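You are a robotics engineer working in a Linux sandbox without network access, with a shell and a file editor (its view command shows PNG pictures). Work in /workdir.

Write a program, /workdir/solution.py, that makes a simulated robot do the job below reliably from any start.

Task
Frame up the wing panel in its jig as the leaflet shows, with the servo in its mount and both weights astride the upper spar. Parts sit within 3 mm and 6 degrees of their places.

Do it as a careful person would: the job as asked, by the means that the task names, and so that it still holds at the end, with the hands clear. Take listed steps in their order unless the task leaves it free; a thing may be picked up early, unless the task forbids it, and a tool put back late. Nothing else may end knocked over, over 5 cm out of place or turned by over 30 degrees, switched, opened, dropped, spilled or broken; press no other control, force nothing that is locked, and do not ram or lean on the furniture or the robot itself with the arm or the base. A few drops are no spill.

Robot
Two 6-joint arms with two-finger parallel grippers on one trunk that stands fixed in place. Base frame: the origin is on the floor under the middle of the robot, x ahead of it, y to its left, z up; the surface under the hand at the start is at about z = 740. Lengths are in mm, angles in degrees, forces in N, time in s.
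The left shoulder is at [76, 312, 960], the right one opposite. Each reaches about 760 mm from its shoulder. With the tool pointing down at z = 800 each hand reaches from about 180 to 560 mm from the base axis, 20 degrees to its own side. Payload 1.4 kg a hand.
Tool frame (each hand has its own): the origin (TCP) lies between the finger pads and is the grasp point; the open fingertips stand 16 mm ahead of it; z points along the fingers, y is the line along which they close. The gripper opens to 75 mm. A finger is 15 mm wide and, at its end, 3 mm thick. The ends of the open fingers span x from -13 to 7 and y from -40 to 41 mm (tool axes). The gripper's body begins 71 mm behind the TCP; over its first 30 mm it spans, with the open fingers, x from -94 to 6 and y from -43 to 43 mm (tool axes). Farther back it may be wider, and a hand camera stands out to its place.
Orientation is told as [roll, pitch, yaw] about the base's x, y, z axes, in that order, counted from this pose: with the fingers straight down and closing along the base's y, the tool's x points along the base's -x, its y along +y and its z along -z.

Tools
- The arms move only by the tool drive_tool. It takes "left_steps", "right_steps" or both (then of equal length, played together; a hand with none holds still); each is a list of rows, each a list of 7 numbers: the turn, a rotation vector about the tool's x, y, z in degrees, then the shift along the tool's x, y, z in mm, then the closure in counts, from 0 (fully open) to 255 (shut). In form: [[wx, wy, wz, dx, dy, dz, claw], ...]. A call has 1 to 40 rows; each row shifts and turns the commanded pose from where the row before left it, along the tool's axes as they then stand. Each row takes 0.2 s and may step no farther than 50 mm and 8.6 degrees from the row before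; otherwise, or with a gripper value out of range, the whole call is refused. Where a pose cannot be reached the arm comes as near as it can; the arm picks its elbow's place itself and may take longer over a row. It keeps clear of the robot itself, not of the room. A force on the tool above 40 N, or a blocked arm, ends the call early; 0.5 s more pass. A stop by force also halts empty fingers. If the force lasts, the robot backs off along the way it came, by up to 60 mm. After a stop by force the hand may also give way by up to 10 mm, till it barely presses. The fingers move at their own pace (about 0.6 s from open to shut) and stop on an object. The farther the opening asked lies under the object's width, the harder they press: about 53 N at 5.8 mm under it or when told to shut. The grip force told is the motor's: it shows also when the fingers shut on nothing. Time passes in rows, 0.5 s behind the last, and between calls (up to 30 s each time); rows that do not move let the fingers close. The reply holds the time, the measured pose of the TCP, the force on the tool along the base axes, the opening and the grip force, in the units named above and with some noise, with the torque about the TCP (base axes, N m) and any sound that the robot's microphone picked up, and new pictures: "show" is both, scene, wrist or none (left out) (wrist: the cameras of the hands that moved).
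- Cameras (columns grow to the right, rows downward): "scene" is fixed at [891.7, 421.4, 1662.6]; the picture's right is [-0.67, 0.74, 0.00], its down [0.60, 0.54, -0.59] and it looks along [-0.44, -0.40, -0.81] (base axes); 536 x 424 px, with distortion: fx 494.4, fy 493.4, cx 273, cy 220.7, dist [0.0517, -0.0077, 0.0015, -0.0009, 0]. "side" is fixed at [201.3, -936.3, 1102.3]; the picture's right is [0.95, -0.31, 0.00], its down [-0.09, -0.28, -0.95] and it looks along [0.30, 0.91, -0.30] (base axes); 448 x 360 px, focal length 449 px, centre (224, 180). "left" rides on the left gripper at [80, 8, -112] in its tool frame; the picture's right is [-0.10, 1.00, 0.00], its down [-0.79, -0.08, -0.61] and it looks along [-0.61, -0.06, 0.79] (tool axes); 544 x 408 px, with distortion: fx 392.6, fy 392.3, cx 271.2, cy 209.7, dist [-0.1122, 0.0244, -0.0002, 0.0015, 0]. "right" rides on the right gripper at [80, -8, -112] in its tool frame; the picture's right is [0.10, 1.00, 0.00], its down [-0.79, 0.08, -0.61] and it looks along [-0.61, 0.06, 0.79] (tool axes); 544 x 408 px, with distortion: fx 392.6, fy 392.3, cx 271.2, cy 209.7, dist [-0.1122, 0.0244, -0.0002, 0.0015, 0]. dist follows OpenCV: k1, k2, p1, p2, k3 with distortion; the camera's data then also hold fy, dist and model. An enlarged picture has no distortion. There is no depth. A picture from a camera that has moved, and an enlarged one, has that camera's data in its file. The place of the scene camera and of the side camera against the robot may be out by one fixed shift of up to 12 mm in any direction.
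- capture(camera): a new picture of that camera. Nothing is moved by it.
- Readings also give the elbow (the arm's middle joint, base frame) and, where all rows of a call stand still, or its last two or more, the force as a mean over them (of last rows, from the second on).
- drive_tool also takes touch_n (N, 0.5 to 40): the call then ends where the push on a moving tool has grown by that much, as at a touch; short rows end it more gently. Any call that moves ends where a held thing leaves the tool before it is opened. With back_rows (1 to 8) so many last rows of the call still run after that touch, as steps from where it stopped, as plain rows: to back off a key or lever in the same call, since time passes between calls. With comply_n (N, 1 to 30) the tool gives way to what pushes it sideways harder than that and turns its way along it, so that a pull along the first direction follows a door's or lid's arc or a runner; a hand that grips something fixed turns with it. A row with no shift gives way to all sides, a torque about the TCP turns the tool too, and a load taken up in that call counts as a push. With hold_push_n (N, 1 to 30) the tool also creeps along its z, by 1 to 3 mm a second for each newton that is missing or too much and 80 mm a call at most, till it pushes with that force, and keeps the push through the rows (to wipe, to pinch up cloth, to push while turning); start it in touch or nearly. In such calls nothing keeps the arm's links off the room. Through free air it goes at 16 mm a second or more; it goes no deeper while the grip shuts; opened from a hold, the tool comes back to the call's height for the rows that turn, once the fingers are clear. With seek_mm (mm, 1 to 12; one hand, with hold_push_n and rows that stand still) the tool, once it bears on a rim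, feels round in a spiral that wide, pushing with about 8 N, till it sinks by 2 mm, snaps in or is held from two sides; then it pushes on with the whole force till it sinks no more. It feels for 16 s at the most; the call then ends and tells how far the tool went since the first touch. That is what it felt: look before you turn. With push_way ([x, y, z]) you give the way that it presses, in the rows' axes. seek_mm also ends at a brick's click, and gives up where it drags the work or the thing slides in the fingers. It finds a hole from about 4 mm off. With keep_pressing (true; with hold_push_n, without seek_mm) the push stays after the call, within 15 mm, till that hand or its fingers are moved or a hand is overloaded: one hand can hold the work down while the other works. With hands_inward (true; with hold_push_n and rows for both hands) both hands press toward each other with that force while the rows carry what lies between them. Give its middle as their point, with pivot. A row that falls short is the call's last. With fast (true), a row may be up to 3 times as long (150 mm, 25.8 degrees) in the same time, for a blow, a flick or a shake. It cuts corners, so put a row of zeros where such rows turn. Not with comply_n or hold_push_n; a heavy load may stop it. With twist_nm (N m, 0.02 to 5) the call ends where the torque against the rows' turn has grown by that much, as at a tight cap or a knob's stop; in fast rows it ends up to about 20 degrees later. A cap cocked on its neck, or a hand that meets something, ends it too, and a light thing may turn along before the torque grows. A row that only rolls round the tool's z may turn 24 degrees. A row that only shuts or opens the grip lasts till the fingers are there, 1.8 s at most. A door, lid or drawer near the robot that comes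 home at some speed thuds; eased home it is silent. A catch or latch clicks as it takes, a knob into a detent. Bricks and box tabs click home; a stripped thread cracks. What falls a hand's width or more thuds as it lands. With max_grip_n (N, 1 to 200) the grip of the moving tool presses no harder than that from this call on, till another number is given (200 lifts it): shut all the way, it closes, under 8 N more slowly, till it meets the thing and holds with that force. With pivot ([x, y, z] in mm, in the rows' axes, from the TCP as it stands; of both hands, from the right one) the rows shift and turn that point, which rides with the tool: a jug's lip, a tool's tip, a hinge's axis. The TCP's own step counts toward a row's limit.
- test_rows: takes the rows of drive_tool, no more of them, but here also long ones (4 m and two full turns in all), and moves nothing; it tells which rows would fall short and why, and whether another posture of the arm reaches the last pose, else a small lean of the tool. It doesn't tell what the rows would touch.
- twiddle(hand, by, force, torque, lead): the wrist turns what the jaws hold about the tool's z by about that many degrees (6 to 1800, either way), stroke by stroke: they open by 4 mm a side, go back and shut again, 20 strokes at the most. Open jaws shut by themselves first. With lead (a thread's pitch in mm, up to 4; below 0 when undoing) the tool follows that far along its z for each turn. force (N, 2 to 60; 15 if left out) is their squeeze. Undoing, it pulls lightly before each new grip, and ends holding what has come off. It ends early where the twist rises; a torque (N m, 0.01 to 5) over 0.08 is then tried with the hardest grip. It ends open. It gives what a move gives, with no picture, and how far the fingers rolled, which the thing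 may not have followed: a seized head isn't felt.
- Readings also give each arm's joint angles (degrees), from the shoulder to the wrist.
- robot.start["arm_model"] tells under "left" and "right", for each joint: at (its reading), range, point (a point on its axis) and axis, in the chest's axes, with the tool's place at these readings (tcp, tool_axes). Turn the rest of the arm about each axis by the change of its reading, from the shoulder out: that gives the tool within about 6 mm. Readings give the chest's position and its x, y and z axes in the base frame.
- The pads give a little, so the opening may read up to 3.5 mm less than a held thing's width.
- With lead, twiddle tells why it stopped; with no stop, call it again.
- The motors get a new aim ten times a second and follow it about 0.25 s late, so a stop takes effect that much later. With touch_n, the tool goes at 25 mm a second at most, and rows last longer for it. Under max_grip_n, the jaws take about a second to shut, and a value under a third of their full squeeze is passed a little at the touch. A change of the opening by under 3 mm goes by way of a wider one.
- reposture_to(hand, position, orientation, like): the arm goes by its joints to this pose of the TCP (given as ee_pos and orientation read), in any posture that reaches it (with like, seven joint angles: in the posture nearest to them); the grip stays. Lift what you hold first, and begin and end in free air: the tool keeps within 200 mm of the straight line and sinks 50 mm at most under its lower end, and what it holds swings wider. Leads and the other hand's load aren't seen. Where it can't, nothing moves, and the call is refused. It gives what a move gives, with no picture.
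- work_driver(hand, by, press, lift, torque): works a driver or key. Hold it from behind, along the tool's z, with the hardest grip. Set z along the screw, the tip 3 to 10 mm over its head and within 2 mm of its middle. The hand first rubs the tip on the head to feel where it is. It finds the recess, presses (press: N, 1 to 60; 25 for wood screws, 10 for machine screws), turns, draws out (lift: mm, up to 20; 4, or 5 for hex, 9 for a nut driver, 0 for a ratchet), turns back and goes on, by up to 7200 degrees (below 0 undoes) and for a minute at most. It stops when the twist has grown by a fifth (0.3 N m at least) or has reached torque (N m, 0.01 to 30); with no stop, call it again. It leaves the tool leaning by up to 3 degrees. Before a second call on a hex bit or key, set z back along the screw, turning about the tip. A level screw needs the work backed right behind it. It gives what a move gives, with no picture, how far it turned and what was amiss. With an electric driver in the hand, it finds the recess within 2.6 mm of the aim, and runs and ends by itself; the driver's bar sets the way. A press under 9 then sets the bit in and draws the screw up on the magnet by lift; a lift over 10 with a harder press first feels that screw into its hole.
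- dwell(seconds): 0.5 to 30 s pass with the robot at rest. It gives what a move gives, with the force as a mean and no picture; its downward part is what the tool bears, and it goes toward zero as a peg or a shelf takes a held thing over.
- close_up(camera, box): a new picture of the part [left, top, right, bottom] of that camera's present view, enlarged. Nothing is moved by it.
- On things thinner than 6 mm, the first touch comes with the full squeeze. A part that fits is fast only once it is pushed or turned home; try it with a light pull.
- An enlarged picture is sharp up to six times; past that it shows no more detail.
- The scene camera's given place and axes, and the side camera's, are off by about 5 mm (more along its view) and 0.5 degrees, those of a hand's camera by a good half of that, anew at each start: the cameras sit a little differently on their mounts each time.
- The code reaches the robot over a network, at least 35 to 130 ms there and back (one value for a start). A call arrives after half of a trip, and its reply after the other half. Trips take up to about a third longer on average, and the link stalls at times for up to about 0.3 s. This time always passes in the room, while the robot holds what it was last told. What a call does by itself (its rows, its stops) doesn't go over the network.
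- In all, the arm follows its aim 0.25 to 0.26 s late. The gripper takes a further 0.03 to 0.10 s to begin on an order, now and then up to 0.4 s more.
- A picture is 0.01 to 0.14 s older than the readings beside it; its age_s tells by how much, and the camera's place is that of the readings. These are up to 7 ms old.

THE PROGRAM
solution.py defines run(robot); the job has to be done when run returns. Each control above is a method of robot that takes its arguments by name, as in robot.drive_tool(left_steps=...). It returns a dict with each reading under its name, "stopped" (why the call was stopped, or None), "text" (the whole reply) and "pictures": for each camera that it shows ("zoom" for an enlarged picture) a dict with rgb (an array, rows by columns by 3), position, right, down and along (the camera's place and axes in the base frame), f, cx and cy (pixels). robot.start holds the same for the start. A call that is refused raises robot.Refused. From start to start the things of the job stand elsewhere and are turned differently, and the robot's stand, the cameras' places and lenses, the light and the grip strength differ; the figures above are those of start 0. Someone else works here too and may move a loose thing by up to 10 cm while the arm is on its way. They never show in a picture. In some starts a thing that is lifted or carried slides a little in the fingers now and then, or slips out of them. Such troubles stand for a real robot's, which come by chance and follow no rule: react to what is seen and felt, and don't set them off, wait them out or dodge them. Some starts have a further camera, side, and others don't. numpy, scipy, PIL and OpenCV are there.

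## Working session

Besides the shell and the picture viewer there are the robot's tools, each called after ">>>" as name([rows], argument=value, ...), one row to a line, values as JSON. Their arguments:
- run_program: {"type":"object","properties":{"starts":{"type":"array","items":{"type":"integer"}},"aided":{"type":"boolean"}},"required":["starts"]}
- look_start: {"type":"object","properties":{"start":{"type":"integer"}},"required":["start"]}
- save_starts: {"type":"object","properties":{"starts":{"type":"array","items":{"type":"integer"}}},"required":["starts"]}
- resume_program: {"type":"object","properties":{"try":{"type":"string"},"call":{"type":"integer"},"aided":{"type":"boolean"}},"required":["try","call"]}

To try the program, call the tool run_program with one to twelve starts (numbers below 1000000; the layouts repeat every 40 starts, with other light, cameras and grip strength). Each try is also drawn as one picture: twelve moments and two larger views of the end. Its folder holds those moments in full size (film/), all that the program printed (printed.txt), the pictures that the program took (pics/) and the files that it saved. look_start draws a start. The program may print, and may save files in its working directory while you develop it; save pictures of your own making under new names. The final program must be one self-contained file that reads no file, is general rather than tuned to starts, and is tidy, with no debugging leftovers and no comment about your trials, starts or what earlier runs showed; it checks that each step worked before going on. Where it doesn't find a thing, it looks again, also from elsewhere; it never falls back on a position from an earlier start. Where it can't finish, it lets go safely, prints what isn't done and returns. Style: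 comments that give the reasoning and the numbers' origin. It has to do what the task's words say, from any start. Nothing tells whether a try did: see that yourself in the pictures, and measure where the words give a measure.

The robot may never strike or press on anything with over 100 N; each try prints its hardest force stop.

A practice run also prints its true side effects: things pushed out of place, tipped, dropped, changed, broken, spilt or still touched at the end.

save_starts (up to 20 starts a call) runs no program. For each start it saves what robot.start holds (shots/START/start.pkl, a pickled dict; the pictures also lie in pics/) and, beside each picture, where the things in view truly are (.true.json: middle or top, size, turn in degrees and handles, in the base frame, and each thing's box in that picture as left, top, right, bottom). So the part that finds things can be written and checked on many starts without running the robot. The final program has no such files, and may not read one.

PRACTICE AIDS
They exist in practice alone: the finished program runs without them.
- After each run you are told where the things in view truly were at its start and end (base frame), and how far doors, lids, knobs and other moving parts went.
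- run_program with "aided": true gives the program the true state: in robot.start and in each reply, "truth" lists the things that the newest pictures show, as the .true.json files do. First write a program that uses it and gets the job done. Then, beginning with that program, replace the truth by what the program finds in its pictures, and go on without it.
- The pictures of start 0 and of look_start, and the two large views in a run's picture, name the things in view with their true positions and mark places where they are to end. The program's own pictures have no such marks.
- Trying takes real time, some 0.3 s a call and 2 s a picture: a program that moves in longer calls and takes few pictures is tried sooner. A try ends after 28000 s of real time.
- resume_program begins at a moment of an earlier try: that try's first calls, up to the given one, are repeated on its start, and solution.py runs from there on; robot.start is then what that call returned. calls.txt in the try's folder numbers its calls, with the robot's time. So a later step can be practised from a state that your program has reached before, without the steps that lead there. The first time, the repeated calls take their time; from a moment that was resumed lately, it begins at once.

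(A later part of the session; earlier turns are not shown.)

>>> run_program(starts=[0,1,8,16,3,12,13], aided=true)

```text
start 0: the program ran to its end; ended at 66 s after 31 calls; force stops 0; side effects: panel spar is still touched; picture: runs/023_start0/film.png
truly, at the start (base frame, mm): brown root rib middle [502.0, 197.0, 766.0], turned -90.0 degrees; brown root rib middle [502.0, 337.0, 766.0], turned -90.0 degrees; balsa rib middle [502.0, 365.0, 766.0], turned -90.0 degrees; balsa rib middle [502.0, 141.0, 766.0], turned -90.0 degrees; orange servo rib middle [502.0, 281.0, 766.0], turned -90.0 degrees; orange servo rib middle [502.0, 169.0, 766.0], turned -90.0 degrees; balsa rib middle [502.0, 253.0, 766.0], turned -90.0 degrees; balsa rib middle [502.0, 309.0, 766.0], turned -90.0 degrees; balsa rib middle [502.0, 225.0, 766.0], turned -90.0 degrees; spruce spar middle [432.0, -282.0, 768.0], turned 0.0 degrees; spruce spar middle [432.0, -356.0, 768.0], turned 0.0 degrees; carbon spar middle [432.0, -319.0, 767.0], turned 0.0 degrees; carbon spar middle [432.0, -393.0, 767.0], turned 0.0 degrees; leading edge strip middle [432.0, -430.0, 770.0], turned 0.0 degrees; trailing edge strip middle [432.0, -474.0, 768.0], turned 0.0 degrees; servo mount middle [264.0, -239.0, 757.0], turned 40.0 degrees
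truly, at the end (base frame, mm): brown root rib middle [502.0, 197.0, 766.0], turned -90.0 degrees; brown root rib middle [502.0, 337.0, 766.0], turned -90.0 degrees; balsa rib middle [502.0, 365.0, 766.0], turned -90.0 degrees; balsa rib middle [502.0, 141.0, 766.0], turned -90.0 degrees; orange servo rib middle [502.0, 281.0, 766.0], turned -90.0 degrees; orange servo rib middle [502.0, 169.0, 766.0], turned -90.0 degrees; balsa rib middle [502.0, 253.0, 766.0], turned -90.0 degrees; balsa rib middle [502.0, 309.0, 766.0], turned -90.0 degrees; balsa rib middle [502.0, 225.0, 766.0], turned -90.0 degrees; spruce spar middle [443.0, -62.0, 805.0], turned 90.0 degrees; spruce spar middle [432.0, -356.0, 768.0], turned 0.0 degrees; carbon spar middle [432.0, -319.0, 767.0], turned 0.0 degrees; carbon spar middle [432.0, -393.0, 767.0], turned 0.0 degrees; leading edge strip middle [432.0, -430.0, 770.0], turned 0.0 degrees; trailing edge strip middle [432.0, -474.0, 768.0], turned 0.0 degrees; servo mount middle [264.0, -239.0, 757.0], turned 40.0 degrees
[31] t recent call last):
  File "solution.py", line 2009, in run
    _run(robot)
    ~~~~^^^^^^^
  File "solution.py", line 1842, in run
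    job.install(kind, place)
    ~~~~~~~~~~~^^^^^^^^^^^^^
  File "solution.py", line 1925, in g
    r = f(self, *a, **k)
  File "solution.py", line 1824, in install
    self.advance(thing, place)
    ~~~~~~~~~~~~^^^^^^^^^^^^^^
  File "solution.py", line 1806, in advance
    if self.put(arm, target):
       ~~~~~~~~^^^^^^^^^^^^^
  File "solution.py", line 1925, in g
    r = f(self, *a, **k)
  File "solution.py", line 1712, in put
    self.watch_load(arm)
    ~~~~~~~~~~~~~~~^^^^^
  File "solution.py", line 1263, in watch_load
    seen = self.sight_load(self.look(arm), thing, [skew], across)
                           ~~~~~~~~~^^^^^
  File "solution.py", line 1186, in look
    shot = Shot(arm, zoom, (0., 0.) if toward is None else toward[:2] / toward[2])
  File "solution.py", line 1926, in g
    if after: after(r, self, *a, **k)
              ~~~~~^^^^^^^^^^^^^^^^^^
  File "solution.py", line 1939, in _shot
    Dev.files['%04d.snap' % Dev.calls] = pickle.dumps(dict(job=dump(Dev.job), side=arm.side, truth=Dev.truth, picture=dict(p, rgb=cv2.imencode('.png', p['rgb'])[1].tobytes())))
                                                               ~~~~^^^^^^^^^
  File "solution.py", line 1889, in dump
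    return pickle.dumps(d)
           ~~~~~~~~~~~~^^^
_pickle.PicklingError: Can't pickle <class '<run_path>.Move'>: import of module '<run_path>' failed

calls 31 pics 15 t 66 real 72

start 1: the program ran to its end; ended at 65 s after 29 calls; force stops 0; side effects: panel spar is still touched; picture: runs/023_start1/film.png
truly, at the start (base frame, mm): brown root rib middle [502.0, 147.0, 766.0], turned -90.0 degrees; brown root rib middle [502.0, 287.0, 766.0], turned -90.0 degrees; balsa rib middle [502.0, 315.0, 766.0], turned -90.0 degrees; balsa rib middle [502.0, 91.0, 766.0], turned -90.0 degrees; orange servo rib middle [502.0, 231.0, 766.0], turned -90.0 degrees; orange servo rib middle [502.0, 119.0, 766.0], turned -90.0 degrees; balsa rib middle [502.0, 203.0, 766.0], turned -90.0 degrees; balsa rib middle [502.0, 259.0, 766.0], turned -90.0 degrees; balsa rib middle [502.0, 175.0, 766.0], turned -90.0 degrees; spruce spar middle [432.0, -332.0, 768.0], turned 0.0 degrees; spruce spar middle [432.0, -406.0, 768.0], turned 0.0 degrees; carbon spar middle [432.0, -369.0, 767.0], turned 0.0 degrees; carbon spar middle [432.0, -443.0, 767.0], turned 0.0 degrees; leading edge strip middle [546.0, -612.0, 746.0], turned 13.0 degrees; trailing edge strip middle [432.0, -524.0, 768.0], turned 0.0 degrees; servo mount middle [330.0, 234.0, 757.0], turned 68.0 degrees
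truly, at the end (base frame, mm): brown root rib middle [502.0, 147.0, 766.0], turned -90.0 degrees; brown root rib middle [502.0, 287.0, 766.0], turned -90.0 degrees; balsa rib middle [502.0, 315.0, 766.0], turned -90.0 degrees; balsa rib middle [502.0, 91.0, 766.0], turned -90.0 degrees; orange servo rib middle [502.0, 231.0, 766.0], turned -90.0 degrees; orange servo rib middle [502.0, 119.0, 766.0], turned -90.0 degrees; balsa rib middle [502.0, 203.0, 766.0], turned -90.0 degrees; balsa rib middle [502.0, 259.0, 766.0], turned -90.0 degrees; balsa rib middle [502.0, 175.0, 766.0], turned -90.0 degrees; spruce spar middle [443.0, -112.0, 806.0], turned 90.0 degrees; spruce spar middle [432.0, -406.0, 768.0], turned 0.0 degrees; carbon spar middle [432.0, -369.0, 767.0], turned 0.0 degrees; carbon spar middle [432.0, -443.0, 767.0], turned 0.0 degrees; leading edge strip middle [546.0, -612.0, 746.0], turned 13.0 degrees; trailing edge strip middle [432.0, -524.0, 768.0], turned 0.0 degrees; servo mount middle [330.0, 234.0, 757.0], turned 68.0 degrees
[29] t recent call last):
  File "solution.py", line 2009, in run
    _run(robot)
    ~~~~^^^^^^^
  File "solution.py", line 1842, in run
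    job.install(kind, place)
    ~~~~~~~~~~~^^^^^^^^^^^^^
  File "solution.py", line 1925, in g
    r = f(self, *a, **k)
  File "solution.py", line 1824, in install
    self.advance(thing, place)
    ~~~~~~~~~~~~^^^^^^^^^^^^^^
  File "solution.py", line 1806, in advance
    if self.put(arm, target):
       ~~~~~~~~^^^^^^^^^^^^^
  File "solution.py", line 1925, in g
    r = f(self, *a, **k)
  File "solution.py", line 1712, in put
    self.watch_load(arm)
    ~~~~~~~~~~~~~~~^^^^^
  File "solution.py", line 1263, in watch_load
    seen = self.sight_load(self.look(arm), thing, [skew], across)
                           ~~~~~~~~~^^^^^
  File "solution.py", line 1186, in look
    shot = Shot(arm, zoom, (0., 0.) if toward is None else toward[:2] / toward[2])
  File "solution.py", line 1926, in g
    if after: after(r, self, *a, **k)
              ~~~~~^^^^^^^^^^^^^^^^^^
  File "solution.py", line 1939, in _shot
    Dev.files['%04d.snap' % Dev.calls] = pickle.dumps(dict(job=dump(Dev.job), side=arm.side, truth=Dev.truth, picture=dict(p, rgb=cv2.imencode('.png', p['rgb'])[1].tobytes())))
                                                               ~~~~^^^^^^^^^
  File "solution.py", line 1889, in dump
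    return pickle.dumps(d)
           ~~~~~~~~~~~~^^^
_pickle.PicklingError: Can't pickle <class '<run_path>.Move'>: import of module '<run_path>' failed

calls 29 pics 14 t 65 real 70

start 8: the program ran to its end; ended at 69 s after 31 calls; force stops 0; side effects: panel spar is still touched; picture: runs/023_start8/film.png
truly, at the start (base frame, mm): brown root rib middle [452.0, 197.0, 766.0], turned -90.0 degrees; brown root rib middle [452.0, 337.0, 766.0], turned -90.0 degrees; balsa rib middle [452.0, 365.0, 766.0], turned -90.0 degrees; balsa rib middle [452.0, 141.0, 766.0], turned -90.0 degrees; orange servo rib middle [452.0, 281.0, 766.0], turned -90.0 degrees; orange servo rib middle [452.0, 169.0, 766.0], turned -90.0 degrees; balsa rib middle [452.0, 253.0, 766.0], turned -90.0 degrees; balsa rib middle [452.0, 309.0, 766.0], turned -90.0 degrees; balsa rib middle [452.0, 225.0, 766.0], turned -90.0 degrees; spruce spar middle [382.0, -282.0, 768.0], turned 0.0 degrees; spruce spar middle [382.0, -356.0, 768.0], turned 0.0 degrees; carbon spar middle [382.0, -319.0, 767.0], turned 0.0 degrees; carbon spar middle [382.0, -393.0, 767.0], turned 0.0 degrees; leading edge strip middle [382.0, -430.0, 770.0], turned 0.0 degrees; trailing edge strip middle [382.0, -474.0, 768.0], turned 0.0 degrees; servo mount middle [321.0, 258.0, 757.0], turned -124.0 degrees
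truly, at the end (base frame, mm): brown root rib middle [452.0, 197.0, 766.0], turned -90.0 degrees; brown root rib middle [452.0, 337.0, 766.0], turned -90.0 degrees; balsa rib middle [452.0, 365.0, 766.0], turned -90.0 degrees; balsa rib middle [452.0, 141.0, 766.0], turned -90.0 degrees; orange servo rib middle [452.0, 281.0, 766.0], turned -90.0 degrees; orange servo rib middle [452.0, 169.0, 766.0], turned -90.0 degrees; balsa rib middle [452.0, 253.0, 766.0], turned -90.0 degrees; balsa rib middle [452.0, 309.0, 766.0], turned -90.0 degrees; balsa rib middle [452.0, 225.0, 766.0], turned -90.0 degrees; spruce spar middle [394.0, -64.0, 807.0], turned 90.0 degrees; spruce spar middle [382.0, -356.0, 768.0], turned 0.0 degrees; carbon spar middle [382.0, -319.0, 767.0], turned 0.0 degrees; carbon spar middle [382.0, -393.0, 767.0], turned 0.0 degrees; leading edge strip middle [382.0, -430.0, 770.0], turned 0.0 degrees; trailing edge strip middle [382.0, -474.0, 768.0], turned 0.0 degrees; servo mount middle [321.0, 258.0, 757.0], turned -124.0 degrees
[31] t recent call last):
  File "solution.py", line 2009, in run
    _run(robot)
    ~~~~^^^^^^^
  File "solution.py", line 1842, in run
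    job.install(kind, place)
    ~~~~~~~~~~~^^^^^^^^^^^^^
  File "solution.py", line 1925, in g
    r = f(self, *a, **k)
  File "solution.py", line 1824, in install
    self.advance(thing, place)
    ~~~~~~~~~~~~^^^^^^^^^^^^^^
  File "solution.py", line 1806, in advance
    if self.put(arm, target):
       ~~~~~~~~^^^^^^^^^^^^^
  File "solution.py", line 1925, in g
    r = f(self, *a, **k)
  File "solution.py", line 1712, in put
    self.watch_load(arm)
    ~~~~~~~~~~~~~~~^^^^^
  File "solution.py", line 1263, in watch_load
    seen = self.sight_load(self.look(arm), thing, [skew], across)
                           ~~~~~~~~~^^^^^
  File "solution.py", line 1186, in look
    shot = Shot(arm, zoom, (0., 0.) if toward is None else toward[:2] / toward[2])
  File "solution.py", line 1926, in g
    if after: after(r, self, *a, **k)
              ~~~~~^^^^^^^^^^^^^^^^^^
  File "solution.py", line 1939, in _shot
    Dev.files['%04d.snap' % Dev.calls] = pickle.dumps(dict(job=dump(Dev.job), side=arm.side, truth=Dev.truth, picture=dict(p, rgb=cv2.imencode('.png', p['rgb'])[1].tobytes())))
                                                               ~~~~^^^^^^^^^
  File "solution.py", line 1889, in dump
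    return pickle.dumps(d)
           ~~~~~~~~~~~~^^^
_pickle.PicklingError: Can't pickle <class '<run_path>.Move'>: import of module '<run_path>' failed

calls 31 pics 15 t 69 real 77

start 16: the program ran to its end; ended at 65 s after 29 calls; force stops 0; side effects: panel spar is still touched; picture: runs/023_start16/film.png
truly, at the start (base frame, mm): brown root rib middle [552.0, 247.0, 766.0], turned -90.0 degrees; brown root rib middle [552.0, 387.0, 766.0], turned -90.0 degrees; balsa rib middle [552.0, 415.0, 766.0], turned -90.0 degrees; balsa rib middle [552.0, 191.0, 766.0], turned -90.0 degrees; orange servo rib middle [552.0, 331.0, 766.0], turned -90.0 degrees; orange servo rib middle [552.0, 219.0, 766.0], turned -90.0 degrees; balsa rib middle [552.0, 303.0, 766.0], turned -90.0 degrees; balsa rib middle [552.0, 359.0, 766.0], turned -90.0 degrees; balsa rib middle [552.0, 275.0, 766.0], turned -90.0 degrees; spruce spar middle [482.0, -232.0, 768.0], turned 0.0 degrees; spruce spar middle [482.0, -306.0, 768.0], turned 0.0 degrees; carbon spar middle [482.0, -269.0, 767.0], turned 0.0 degrees; carbon spar middle [482.0, -343.0, 767.0], turned 0.0 degrees; leading edge strip middle [482.0, -380.0, 770.0], turned 0.0 degrees; trailing edge strip middle [482.0, -424.0, 768.0], turned 0.0 degrees; servo mount middle [340.0, -64.0, 757.0], turned -105.0 degrees
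truly, at the end (base frame, mm): brown root rib middle [552.0, 247.0, 766.0], turned -90.0 degrees; brown root rib middle [552.0, 387.0, 766.0], turned -90.0 degrees; balsa rib middle [552.0, 415.0, 766.0], turned -90.0 degrees; balsa rib middle [552.0, 191.0, 766.0], turned -90.0 degrees; orange servo rib middle [552.0, 331.0, 766.0], turned -90.0 degrees; orange servo rib middle [552.0, 219.0, 766.0], turned -90.0 degrees; balsa rib middle [552.0, 303.0, 766.0], turned -90.0 degrees; balsa rib middle [552.0, 359.0, 766.0], turned -90.0 degrees; balsa rib middle [552.0, 275.0, 766.0], turned -90.0 degrees; spruce spar middle [495.0, -13.0, 809.0], turned 90.0 degrees; spruce spar middle [482.0, -306.0, 768.0], turned 0.0 degrees; carbon spar middle [482.0, -269.0, 767.0], turned 0.0 degrees; carbon spar middle [482.0, -343.0, 767.0], turned 0.0 degrees; leading edge strip middle [482.0, -380.0, 770.0], turned 0.0 degrees; trailing edge strip middle [482.0, -424.0, 768.0], turned 0.0 degrees; servo mount middle [340.0, -64.0, 757.0], turned -105.0 degrees
[29] t recent call last):
  File "solution.py", line 2009, in run
    _run(robot)
    ~~~~^^^^^^^
  File "solution.py", line 1842, in run
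    job.install(kind, place)
    ~~~~~~~~~~~^^^^^^^^^^^^^
  File "solution.py", line 1925, in g
    r = f(self, *a, **k)
  File "solution.py", line 1824, in install
    self.advance(thing, place)
    ~~~~~~~~~~~~^^^^^^^^^^^^^^
  File "solution.py", line 1806, in advance
    if self.put(arm, target):
       ~~~~~~~~^^^^^^^^^^^^^
  File "solution.py", line 1925, in g
    r = f(self, *a, **k)
  File "solution.py", line 1712, in put
    self.watch_load(arm)
    ~~~~~~~~~~~~~~~^^^^^
  File "solution.py", line 1263, in watch_load
    seen = self.sight_load(self.look(arm), thing, [skew], across)
                           ~~~~~~~~~^^^^^
  File "solution.py", line 1186, in look
    shot = Shot(arm, zoom, (0., 0.) if toward is None else toward[:2] / toward[2])
  File "solution.py", line 1926, in g
    if after: after(r, self, *a, **k)
              ~~~~~^^^^^^^^^^^^^^^^^^
  File "solution.py", line 1939, in _shot
    Dev.files['%04d.snap' % Dev.calls] = pickle.dumps(dict(job=dump(Dev.job), side=arm.side, truth=Dev.truth, picture=dict(p, rgb=cv2.imencode('.png', p['rgb'])[1].tobytes())))
                                                               ~~~~^^^^^^^^^
  File "solution.py", line 1889, in dump
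    return pickle.dumps(d)
           ~~~~~~~~~~~~^^^
_pickle.PicklingError: Can't pickle <class '<run_path>.Move'>: import of module '<run_path>' failed

calls 29 pics 14 t 65 real 71

start 3: the program ran to its end; ended at 66 s after 29 calls; force stops 0; side effects: panel spar is still touched; picture: runs/023_start3/film.png
truly, at the start (base frame, mm): brown root rib middle [552.0, 147.0, 766.0], turned -90.0 degrees; brown root rib middle [552.0, 287.0, 766.0], turned -90.0 degrees; balsa rib middle [552.0, 315.0, 766.0], turned -90.0 degrees; balsa rib middle [552.0, 91.0, 766.0], turned -90.0 degrees; orange servo rib middle [552.0, 231.0, 766.0], turned -90.0 degrees; orange servo rib middle [552.0, 119.0, 766.0], turned -90.0 degrees; balsa rib middle [552.0, 203.0, 766.0], turned -90.0 degrees; balsa rib middle [552.0, 259.0, 766.0], turned -90.0 degrees; balsa rib middle [552.0, 175.0, 766.0], turned -90.0 degrees; spruce spar middle [482.0, -332.0, 768.0], turned 0.0 degrees; spruce spar middle [482.0, -406.0, 768.0], turned 0.0 degrees; carbon spar middle [482.0, -369.0, 767.0], turned 0.0 degrees; carbon spar middle [482.0, -443.0, 767.0], turned 0.0 degrees; leading edge strip middle [476.0, -612.0, 746.0], turned 167.0 degrees; trailing edge strip middle [482.0, -524.0, 768.0], turned 0.0 degrees; servo mount middle [326.0, -140.0, 757.0], turned -122.0 degrees
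truly, at the end (base frame, mm): brown root rib middle [552.0, 147.0, 766.0], turned -90.0 degrees; brown root rib middle [552.0, 287.0, 766.0], turned -90.0 degrees; balsa rib middle [552.0, 315.0, 766.0], turned -90.0 degrees; balsa rib middle [552.0, 91.0, 766.0], turned -90.0 degrees; orange servo rib middle [552.0, 231.0, 766.0], turned -90.0 degrees; orange servo rib middle [552.0, 119.0, 766.0], turned -90.0 degrees; balsa rib middle [552.0, 203.0, 766.0], turned -90.0 degrees; balsa rib middle [552.0, 259.0, 766.0], turned -90.0 degrees; balsa rib middle [552.0, 175.0, 766.0], turned -90.0 degrees; spruce spar middle [494.0, -111.0, 808.0], turned 90.0 degrees; spruce spar middle [482.0, -406.0, 768.0], turned 0.0 degrees; carbon spar middle [482.0, -369.0, 767.0], turned 0.0 degrees; carbon spar middle [482.0, -443.0, 767.0], turned 0.0 degrees; leading edge strip middle [476.0, -612.0, 746.0], turned 167.0 degrees; trailing edge strip middle [482.0, -524.0, 768.0], turned 0.0 degrees; servo mount middle [326.0, -140.0, 757.0], turned -122.0 degrees
[29] t recent call last):
  File "solution.py", line 2009, in run
    _run(robot)
    ~~~~^^^^^^^
  File "solution.py", line 1842, in run
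    job.install(kind, place)
    ~~~~~~~~~~~^^^^^^^^^^^^^
  File "solution.py", line 1925, in g
    r = f(self, *a, **k)
  File "solution.py", line 1824, in install
    self.advance(thing, place)
    ~~~~~~~~~~~~^^^^^^^^^^^^^^
  File "solution.py", line 1806, in advance
    if self.put(arm, target):
       ~~~~~~~~^^^^^^^^^^^^^
  File "solution.py", line 1925, in g
    r = f(self, *a, **k)
  File "solution.py", line 1712, in put
    self.watch_load(arm)
    ~~~~~~~~~~~~~~~^^^^^
  File "solution.py", line 1263, in watch_load
    seen = self.sight_load(self.look(arm), thing, [skew], across)
                           ~~~~~~~~~^^^^^
  File "solution.py", line 1186, in look
    shot = Shot(arm, zoom, (0., 0.) if toward is None else toward[:2] / toward[2])
  File "solution.py", line 1926, in g
    if after: after(r, self, *a, **k)
              ~~~~~^^^^^^^^^^^^^^^^^^
  File "solution.py", line 1939, in _shot
    Dev.files['%04d.snap' % Dev.calls] = pickle.dumps(dict(job=dump(Dev.job), side=arm.side, truth=Dev.truth, picture=dict(p, rgb=cv2.imencode('.png', p['rgb'])[1].tobytes())))
                                                               ~~~~^^^^^^^^^
  File "solution.py", line 1889, in dump
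    return pickle.dumps(d)
           ~~~~~~~~~~~~^^^
_pickle.PicklingError: Can't pickle <class '<run_path>.Move'>: import of module '<run_path>' failed

calls 29 pics 14 t 66 real 70

start 12: the program ran to its end; ended at 66 s after 29 calls; force stops 0; side effects: panel spar is still touched; picture: runs/023_start12/film.png
truly, at the start (base frame, mm): brown root rib middle [502.0, 97.0, 766.0], turned -90.0 degrees; brown root rib middle [502.0, 237.0, 766.0], turned -90.0 degrees; balsa rib middle [502.0, 265.0, 766.0], turned -90.0 degrees; balsa rib middle [502.0, 41.0, 766.0], turned -90.0 degrees; orange servo rib middle [502.0, 181.0, 766.0], turned -90.0 degrees; orange servo rib middle [502.0, 69.0, 766.0], turned -90.0 degrees; balsa rib middle [502.0, 153.0, 766.0], turned -90.0 degrees; balsa rib middle [502.0, 209.0, 766.0], turned -90.0 degrees; balsa rib middle [502.0, 125.0, 766.0], turned -90.0 degrees; spruce spar middle [432.0, -382.0, 768.0], turned 0.0 degrees; spruce spar middle [432.0, -456.0, 768.0], turned 0.0 degrees; carbon spar middle [432.0, -419.0, 767.0], turned 0.0 degrees; carbon spar middle [432.0, -493.0, 767.0], turned 0.0 degrees; leading edge strip middle [432.0, -530.0, 770.0], turned 0.0 degrees; trailing edge strip middle [432.0, -574.0, 768.0], turned 0.0 degrees; servo mount middle [366.0, 265.0, 757.0], turned -5.0 degrees
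truly, at the end (base frame, mm): brown root rib middle [502.0, 97.0, 766.0], turned -90.0 degrees; brown root rib middle [502.0, 237.0, 766.0], turned -90.0 degrees; balsa rib middle [502.0, 265.0, 766.0], turned -90.0 degrees; balsa rib middle [502.0, 41.0, 766.0], turned -90.0 degrees; orange servo rib middle [502.0, 181.0, 766.0], turned -90.0 degrees; orange servo rib middle [502.0, 69.0, 766.0], turned -90.0 degrees; balsa rib middle [502.0, 153.0, 766.0], turned -90.0 degrees; balsa rib middle [502.0, 209.0, 766.0], turned -90.0 degrees; balsa rib middle [502.0, 125.0, 766.0], turned -90.0 degrees; spruce spar middle [443.0, -163.0, 808.0], turned 90.0 degrees; spruce spar middle [432.0, -456.0, 768.0], turned 0.0 degrees; carbon spar middle [432.0, -419.0, 767.0], turned 0.0 degrees; carbon spar middle [432.0, -493.0, 767.0], turned 0.0 degrees; leading edge strip middle [432.0, -530.0, 770.0], turned 0.0 degrees; trailing edge strip middle [432.0, -574.0, 768.0], turned 0.0 degrees; servo mount middle [366.0, 265.0, 757.0], turned -5.0 degrees
[29] t recent call last):
  File "solution.py", line 2009, in run
    _run(robot)
    ~~~~^^^^^^^
  File "solution.py", line 1842, in run
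    job.install(kind, place)
    ~~~~~~~~~~~^^^^^^^^^^^^^
  File "solution.py", line 1925, in g
    r = f(self, *a, **k)
  File "solution.py", line 1824, in install
    self.advance(thing, place)
    ~~~~~~~~~~~~^^^^^^^^^^^^^^
  File "solution.py", line 1806, in advance
    if self.put(arm, target):
       ~~~~~~~~^^^^^^^^^^^^^
  File "solution.py", line 1925, in g
    r = f(self, *a, **k)
  File "solution.py", line 1712, in put
    self.watch_load(arm)
    ~~~~~~~~~~~~~~~^^^^^
  File "solution.py", line 1263, in watch_load
    seen = self.sight_load(self.look(arm), thing, [skew], across)
                           ~~~~~~~~~^^^^^
  File "solution.py", line 1186, in look
    shot = Shot(arm, zoom, (0., 0.) if toward is None else toward[:2] / toward[2])
  File "solution.py", line 1926, in g
    if after: after(r, self, *a, **k)
              ~~~~~^^^^^^^^^^^^^^^^^^
  File "solution.py", line 1939, in _shot
    Dev.files['%04d.snap' % Dev.calls] = pickle.dumps(dict(job=dump(Dev.job), side=arm.side, truth=Dev.truth, picture=dict(p, rgb=cv2.imencode('.png', p['rgb'])[1].tobytes())))
                                                               ~~~~^^^^^^^^^
  File "solution.py", line 1889, in dump
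    return pickle.dumps(d)
           ~~~~~~~~~~~~^^^
_pickle.PicklingError: Can't pickle <class '<run_path>.Move'>: import of module '<run_path>' failed

calls 29 pics 14 t 66 real 75

start 13: the program ran to its end; ended at 67 s after 29 calls; force stops 0; side effects: panel spar is still touched; picture: runs/023_start13/film.png
truly, at the start (base frame, mm): brown root rib middle [502.0, 247.0, 766.0], turned -90.0 degrees; brown root rib middle [502.0, 387.0, 766.0], turned -90.0 degrees; balsa rib middle [502.0, 415.0, 766.0], turned -90.0 degrees; balsa rib middle [502.0, 191.0, 766.0], turned -90.0 degrees; orange servo rib middle [502.0, 331.0, 766.0], turned -90.0 degrees; orange servo rib middle [502.0, 219.0, 766.0], turned -90.0 degrees; balsa rib middle [502.0, 303.0, 766.0], turned -90.0 degrees; balsa rib middle [502.0, 359.0, 766.0], turned -90.0 degrees; balsa rib middle [502.0, 275.0, 766.0], turned -90.0 degrees; spruce spar middle [432.0, -232.0, 768.0], turned 0.0 degrees; spruce spar middle [432.0, -306.0, 768.0], turned 0.0 degrees; carbon spar middle [432.0, -269.0, 767.0], turned 0.0 degrees; carbon spar middle [432.0, -343.0, 767.0], turned 0.0 degrees; leading edge strip middle [432.0, -380.0, 770.0], turned 0.0 degrees; trailing edge strip middle [432.0, -424.0, 768.0], turned 0.0 degrees; servo mount middle [259.0, 203.0, 754.0], turned -116.0 degrees
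truly, at the end (base frame, mm): brown root rib middle [502.0, 247.0, 766.0], turned -90.0 degrees; brown root rib middle [502.0, 387.0, 766.0], turned -90.0 degrees; balsa rib middle [502.0, 415.0, 766.0], turned -90.0 degrees; balsa rib middle [502.0, 191.0, 766.0], turned -90.0 degrees; orange servo rib middle [502.0, 331.0, 766.0], turned -90.0 degrees; orange servo rib middle [502.0, 219.0, 766.0], turned -90.0 degrees; balsa rib middle [502.0, 303.0, 766.0], turned -90.0 degrees; balsa rib middle [502.0, 359.0, 766.0], turned -90.0 degrees; balsa rib middle [502.0, 275.0, 766.0], turned -90.0 degrees; spruce spar middle [442.0, -15.0, 806.0], turned 90.0 degrees; spruce spar middle [432.0, -306.0, 768.0], turned 0.0 degrees; carbon spar middle [432.0, -269.0, 767.0], turned 0.0 degrees; carbon spar middle [432.0, -343.0, 767.0], turned 0.0 degrees; leading edge strip middle [432.0, -380.0, 770.0], turned 0.0 degrees; trailing edge strip middle [432.0, -424.0, 768.0], turned 0.0 degrees; servo mount middle [259.0, 203.0, 754.0], turned -116.0 degrees
[29] t recent call last):
  File "solution.py", line 2009, in run
    _run(robot)
    ~~~~^^^^^^^
  File "solution.py", line 1842, in run
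    job.install(kind, place)
    ~~~~~~~~~~~^^^^^^^^^^^^^
  File "solution.py", line 1925, in g
    r = f(self, *a, **k)
  File "solution.py", line 1824, in install
    self.advance(thing, place)
    ~~~~~~~~~~~~^^^^^^^^^^^^^^
  File "solution.py", line 1806, in advance
    if self.put(arm, target):
       ~~~~~~~~^^^^^^^^^^^^^
  File "solution.py", line 1925, in g
    r = f(self, *a, **k)
  File "solution.py", line 1712, in put
    self.watch_load(arm)
    ~~~~~~~~~~~~~~~^^^^^
  File "solution.py", line 1263, in watch_load
    seen = self.sight_load(self.look(arm), thing, [skew], across)
                           ~~~~~~~~~^^^^^
  File "solution.py", line 1186, in look
    shot = Shot(arm, zoom, (0., 0.) if toward is None else toward[:2] / toward[2])
  File "solution.py", line 1926, in g
    if after: after(r, self, *a, **k)
              ~~~~~^^^^^^^^^^^^^^^^^^
  File "solution.py", line 1939, in _shot
    Dev.files['%04d.snap' % Dev.calls] = pickle.dumps(dict(job=dump(Dev.job), side=arm.side, truth=Dev.truth, picture=dict(p, rgb=cv2.imencode('.png', p['rgb'])[1].tobytes())))
                                                               ~~~~^^^^^^^^^
  File "solution.py", line 1889, in dump
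    return pickle.dumps(d)
           ~~~~~~~~~~~~^^^
_pickle.PicklingError: Can't pickle <class '<run_path>.Move'>: import of module '<run_path>' failed

calls 29 pics 14 t 67 real 74
```

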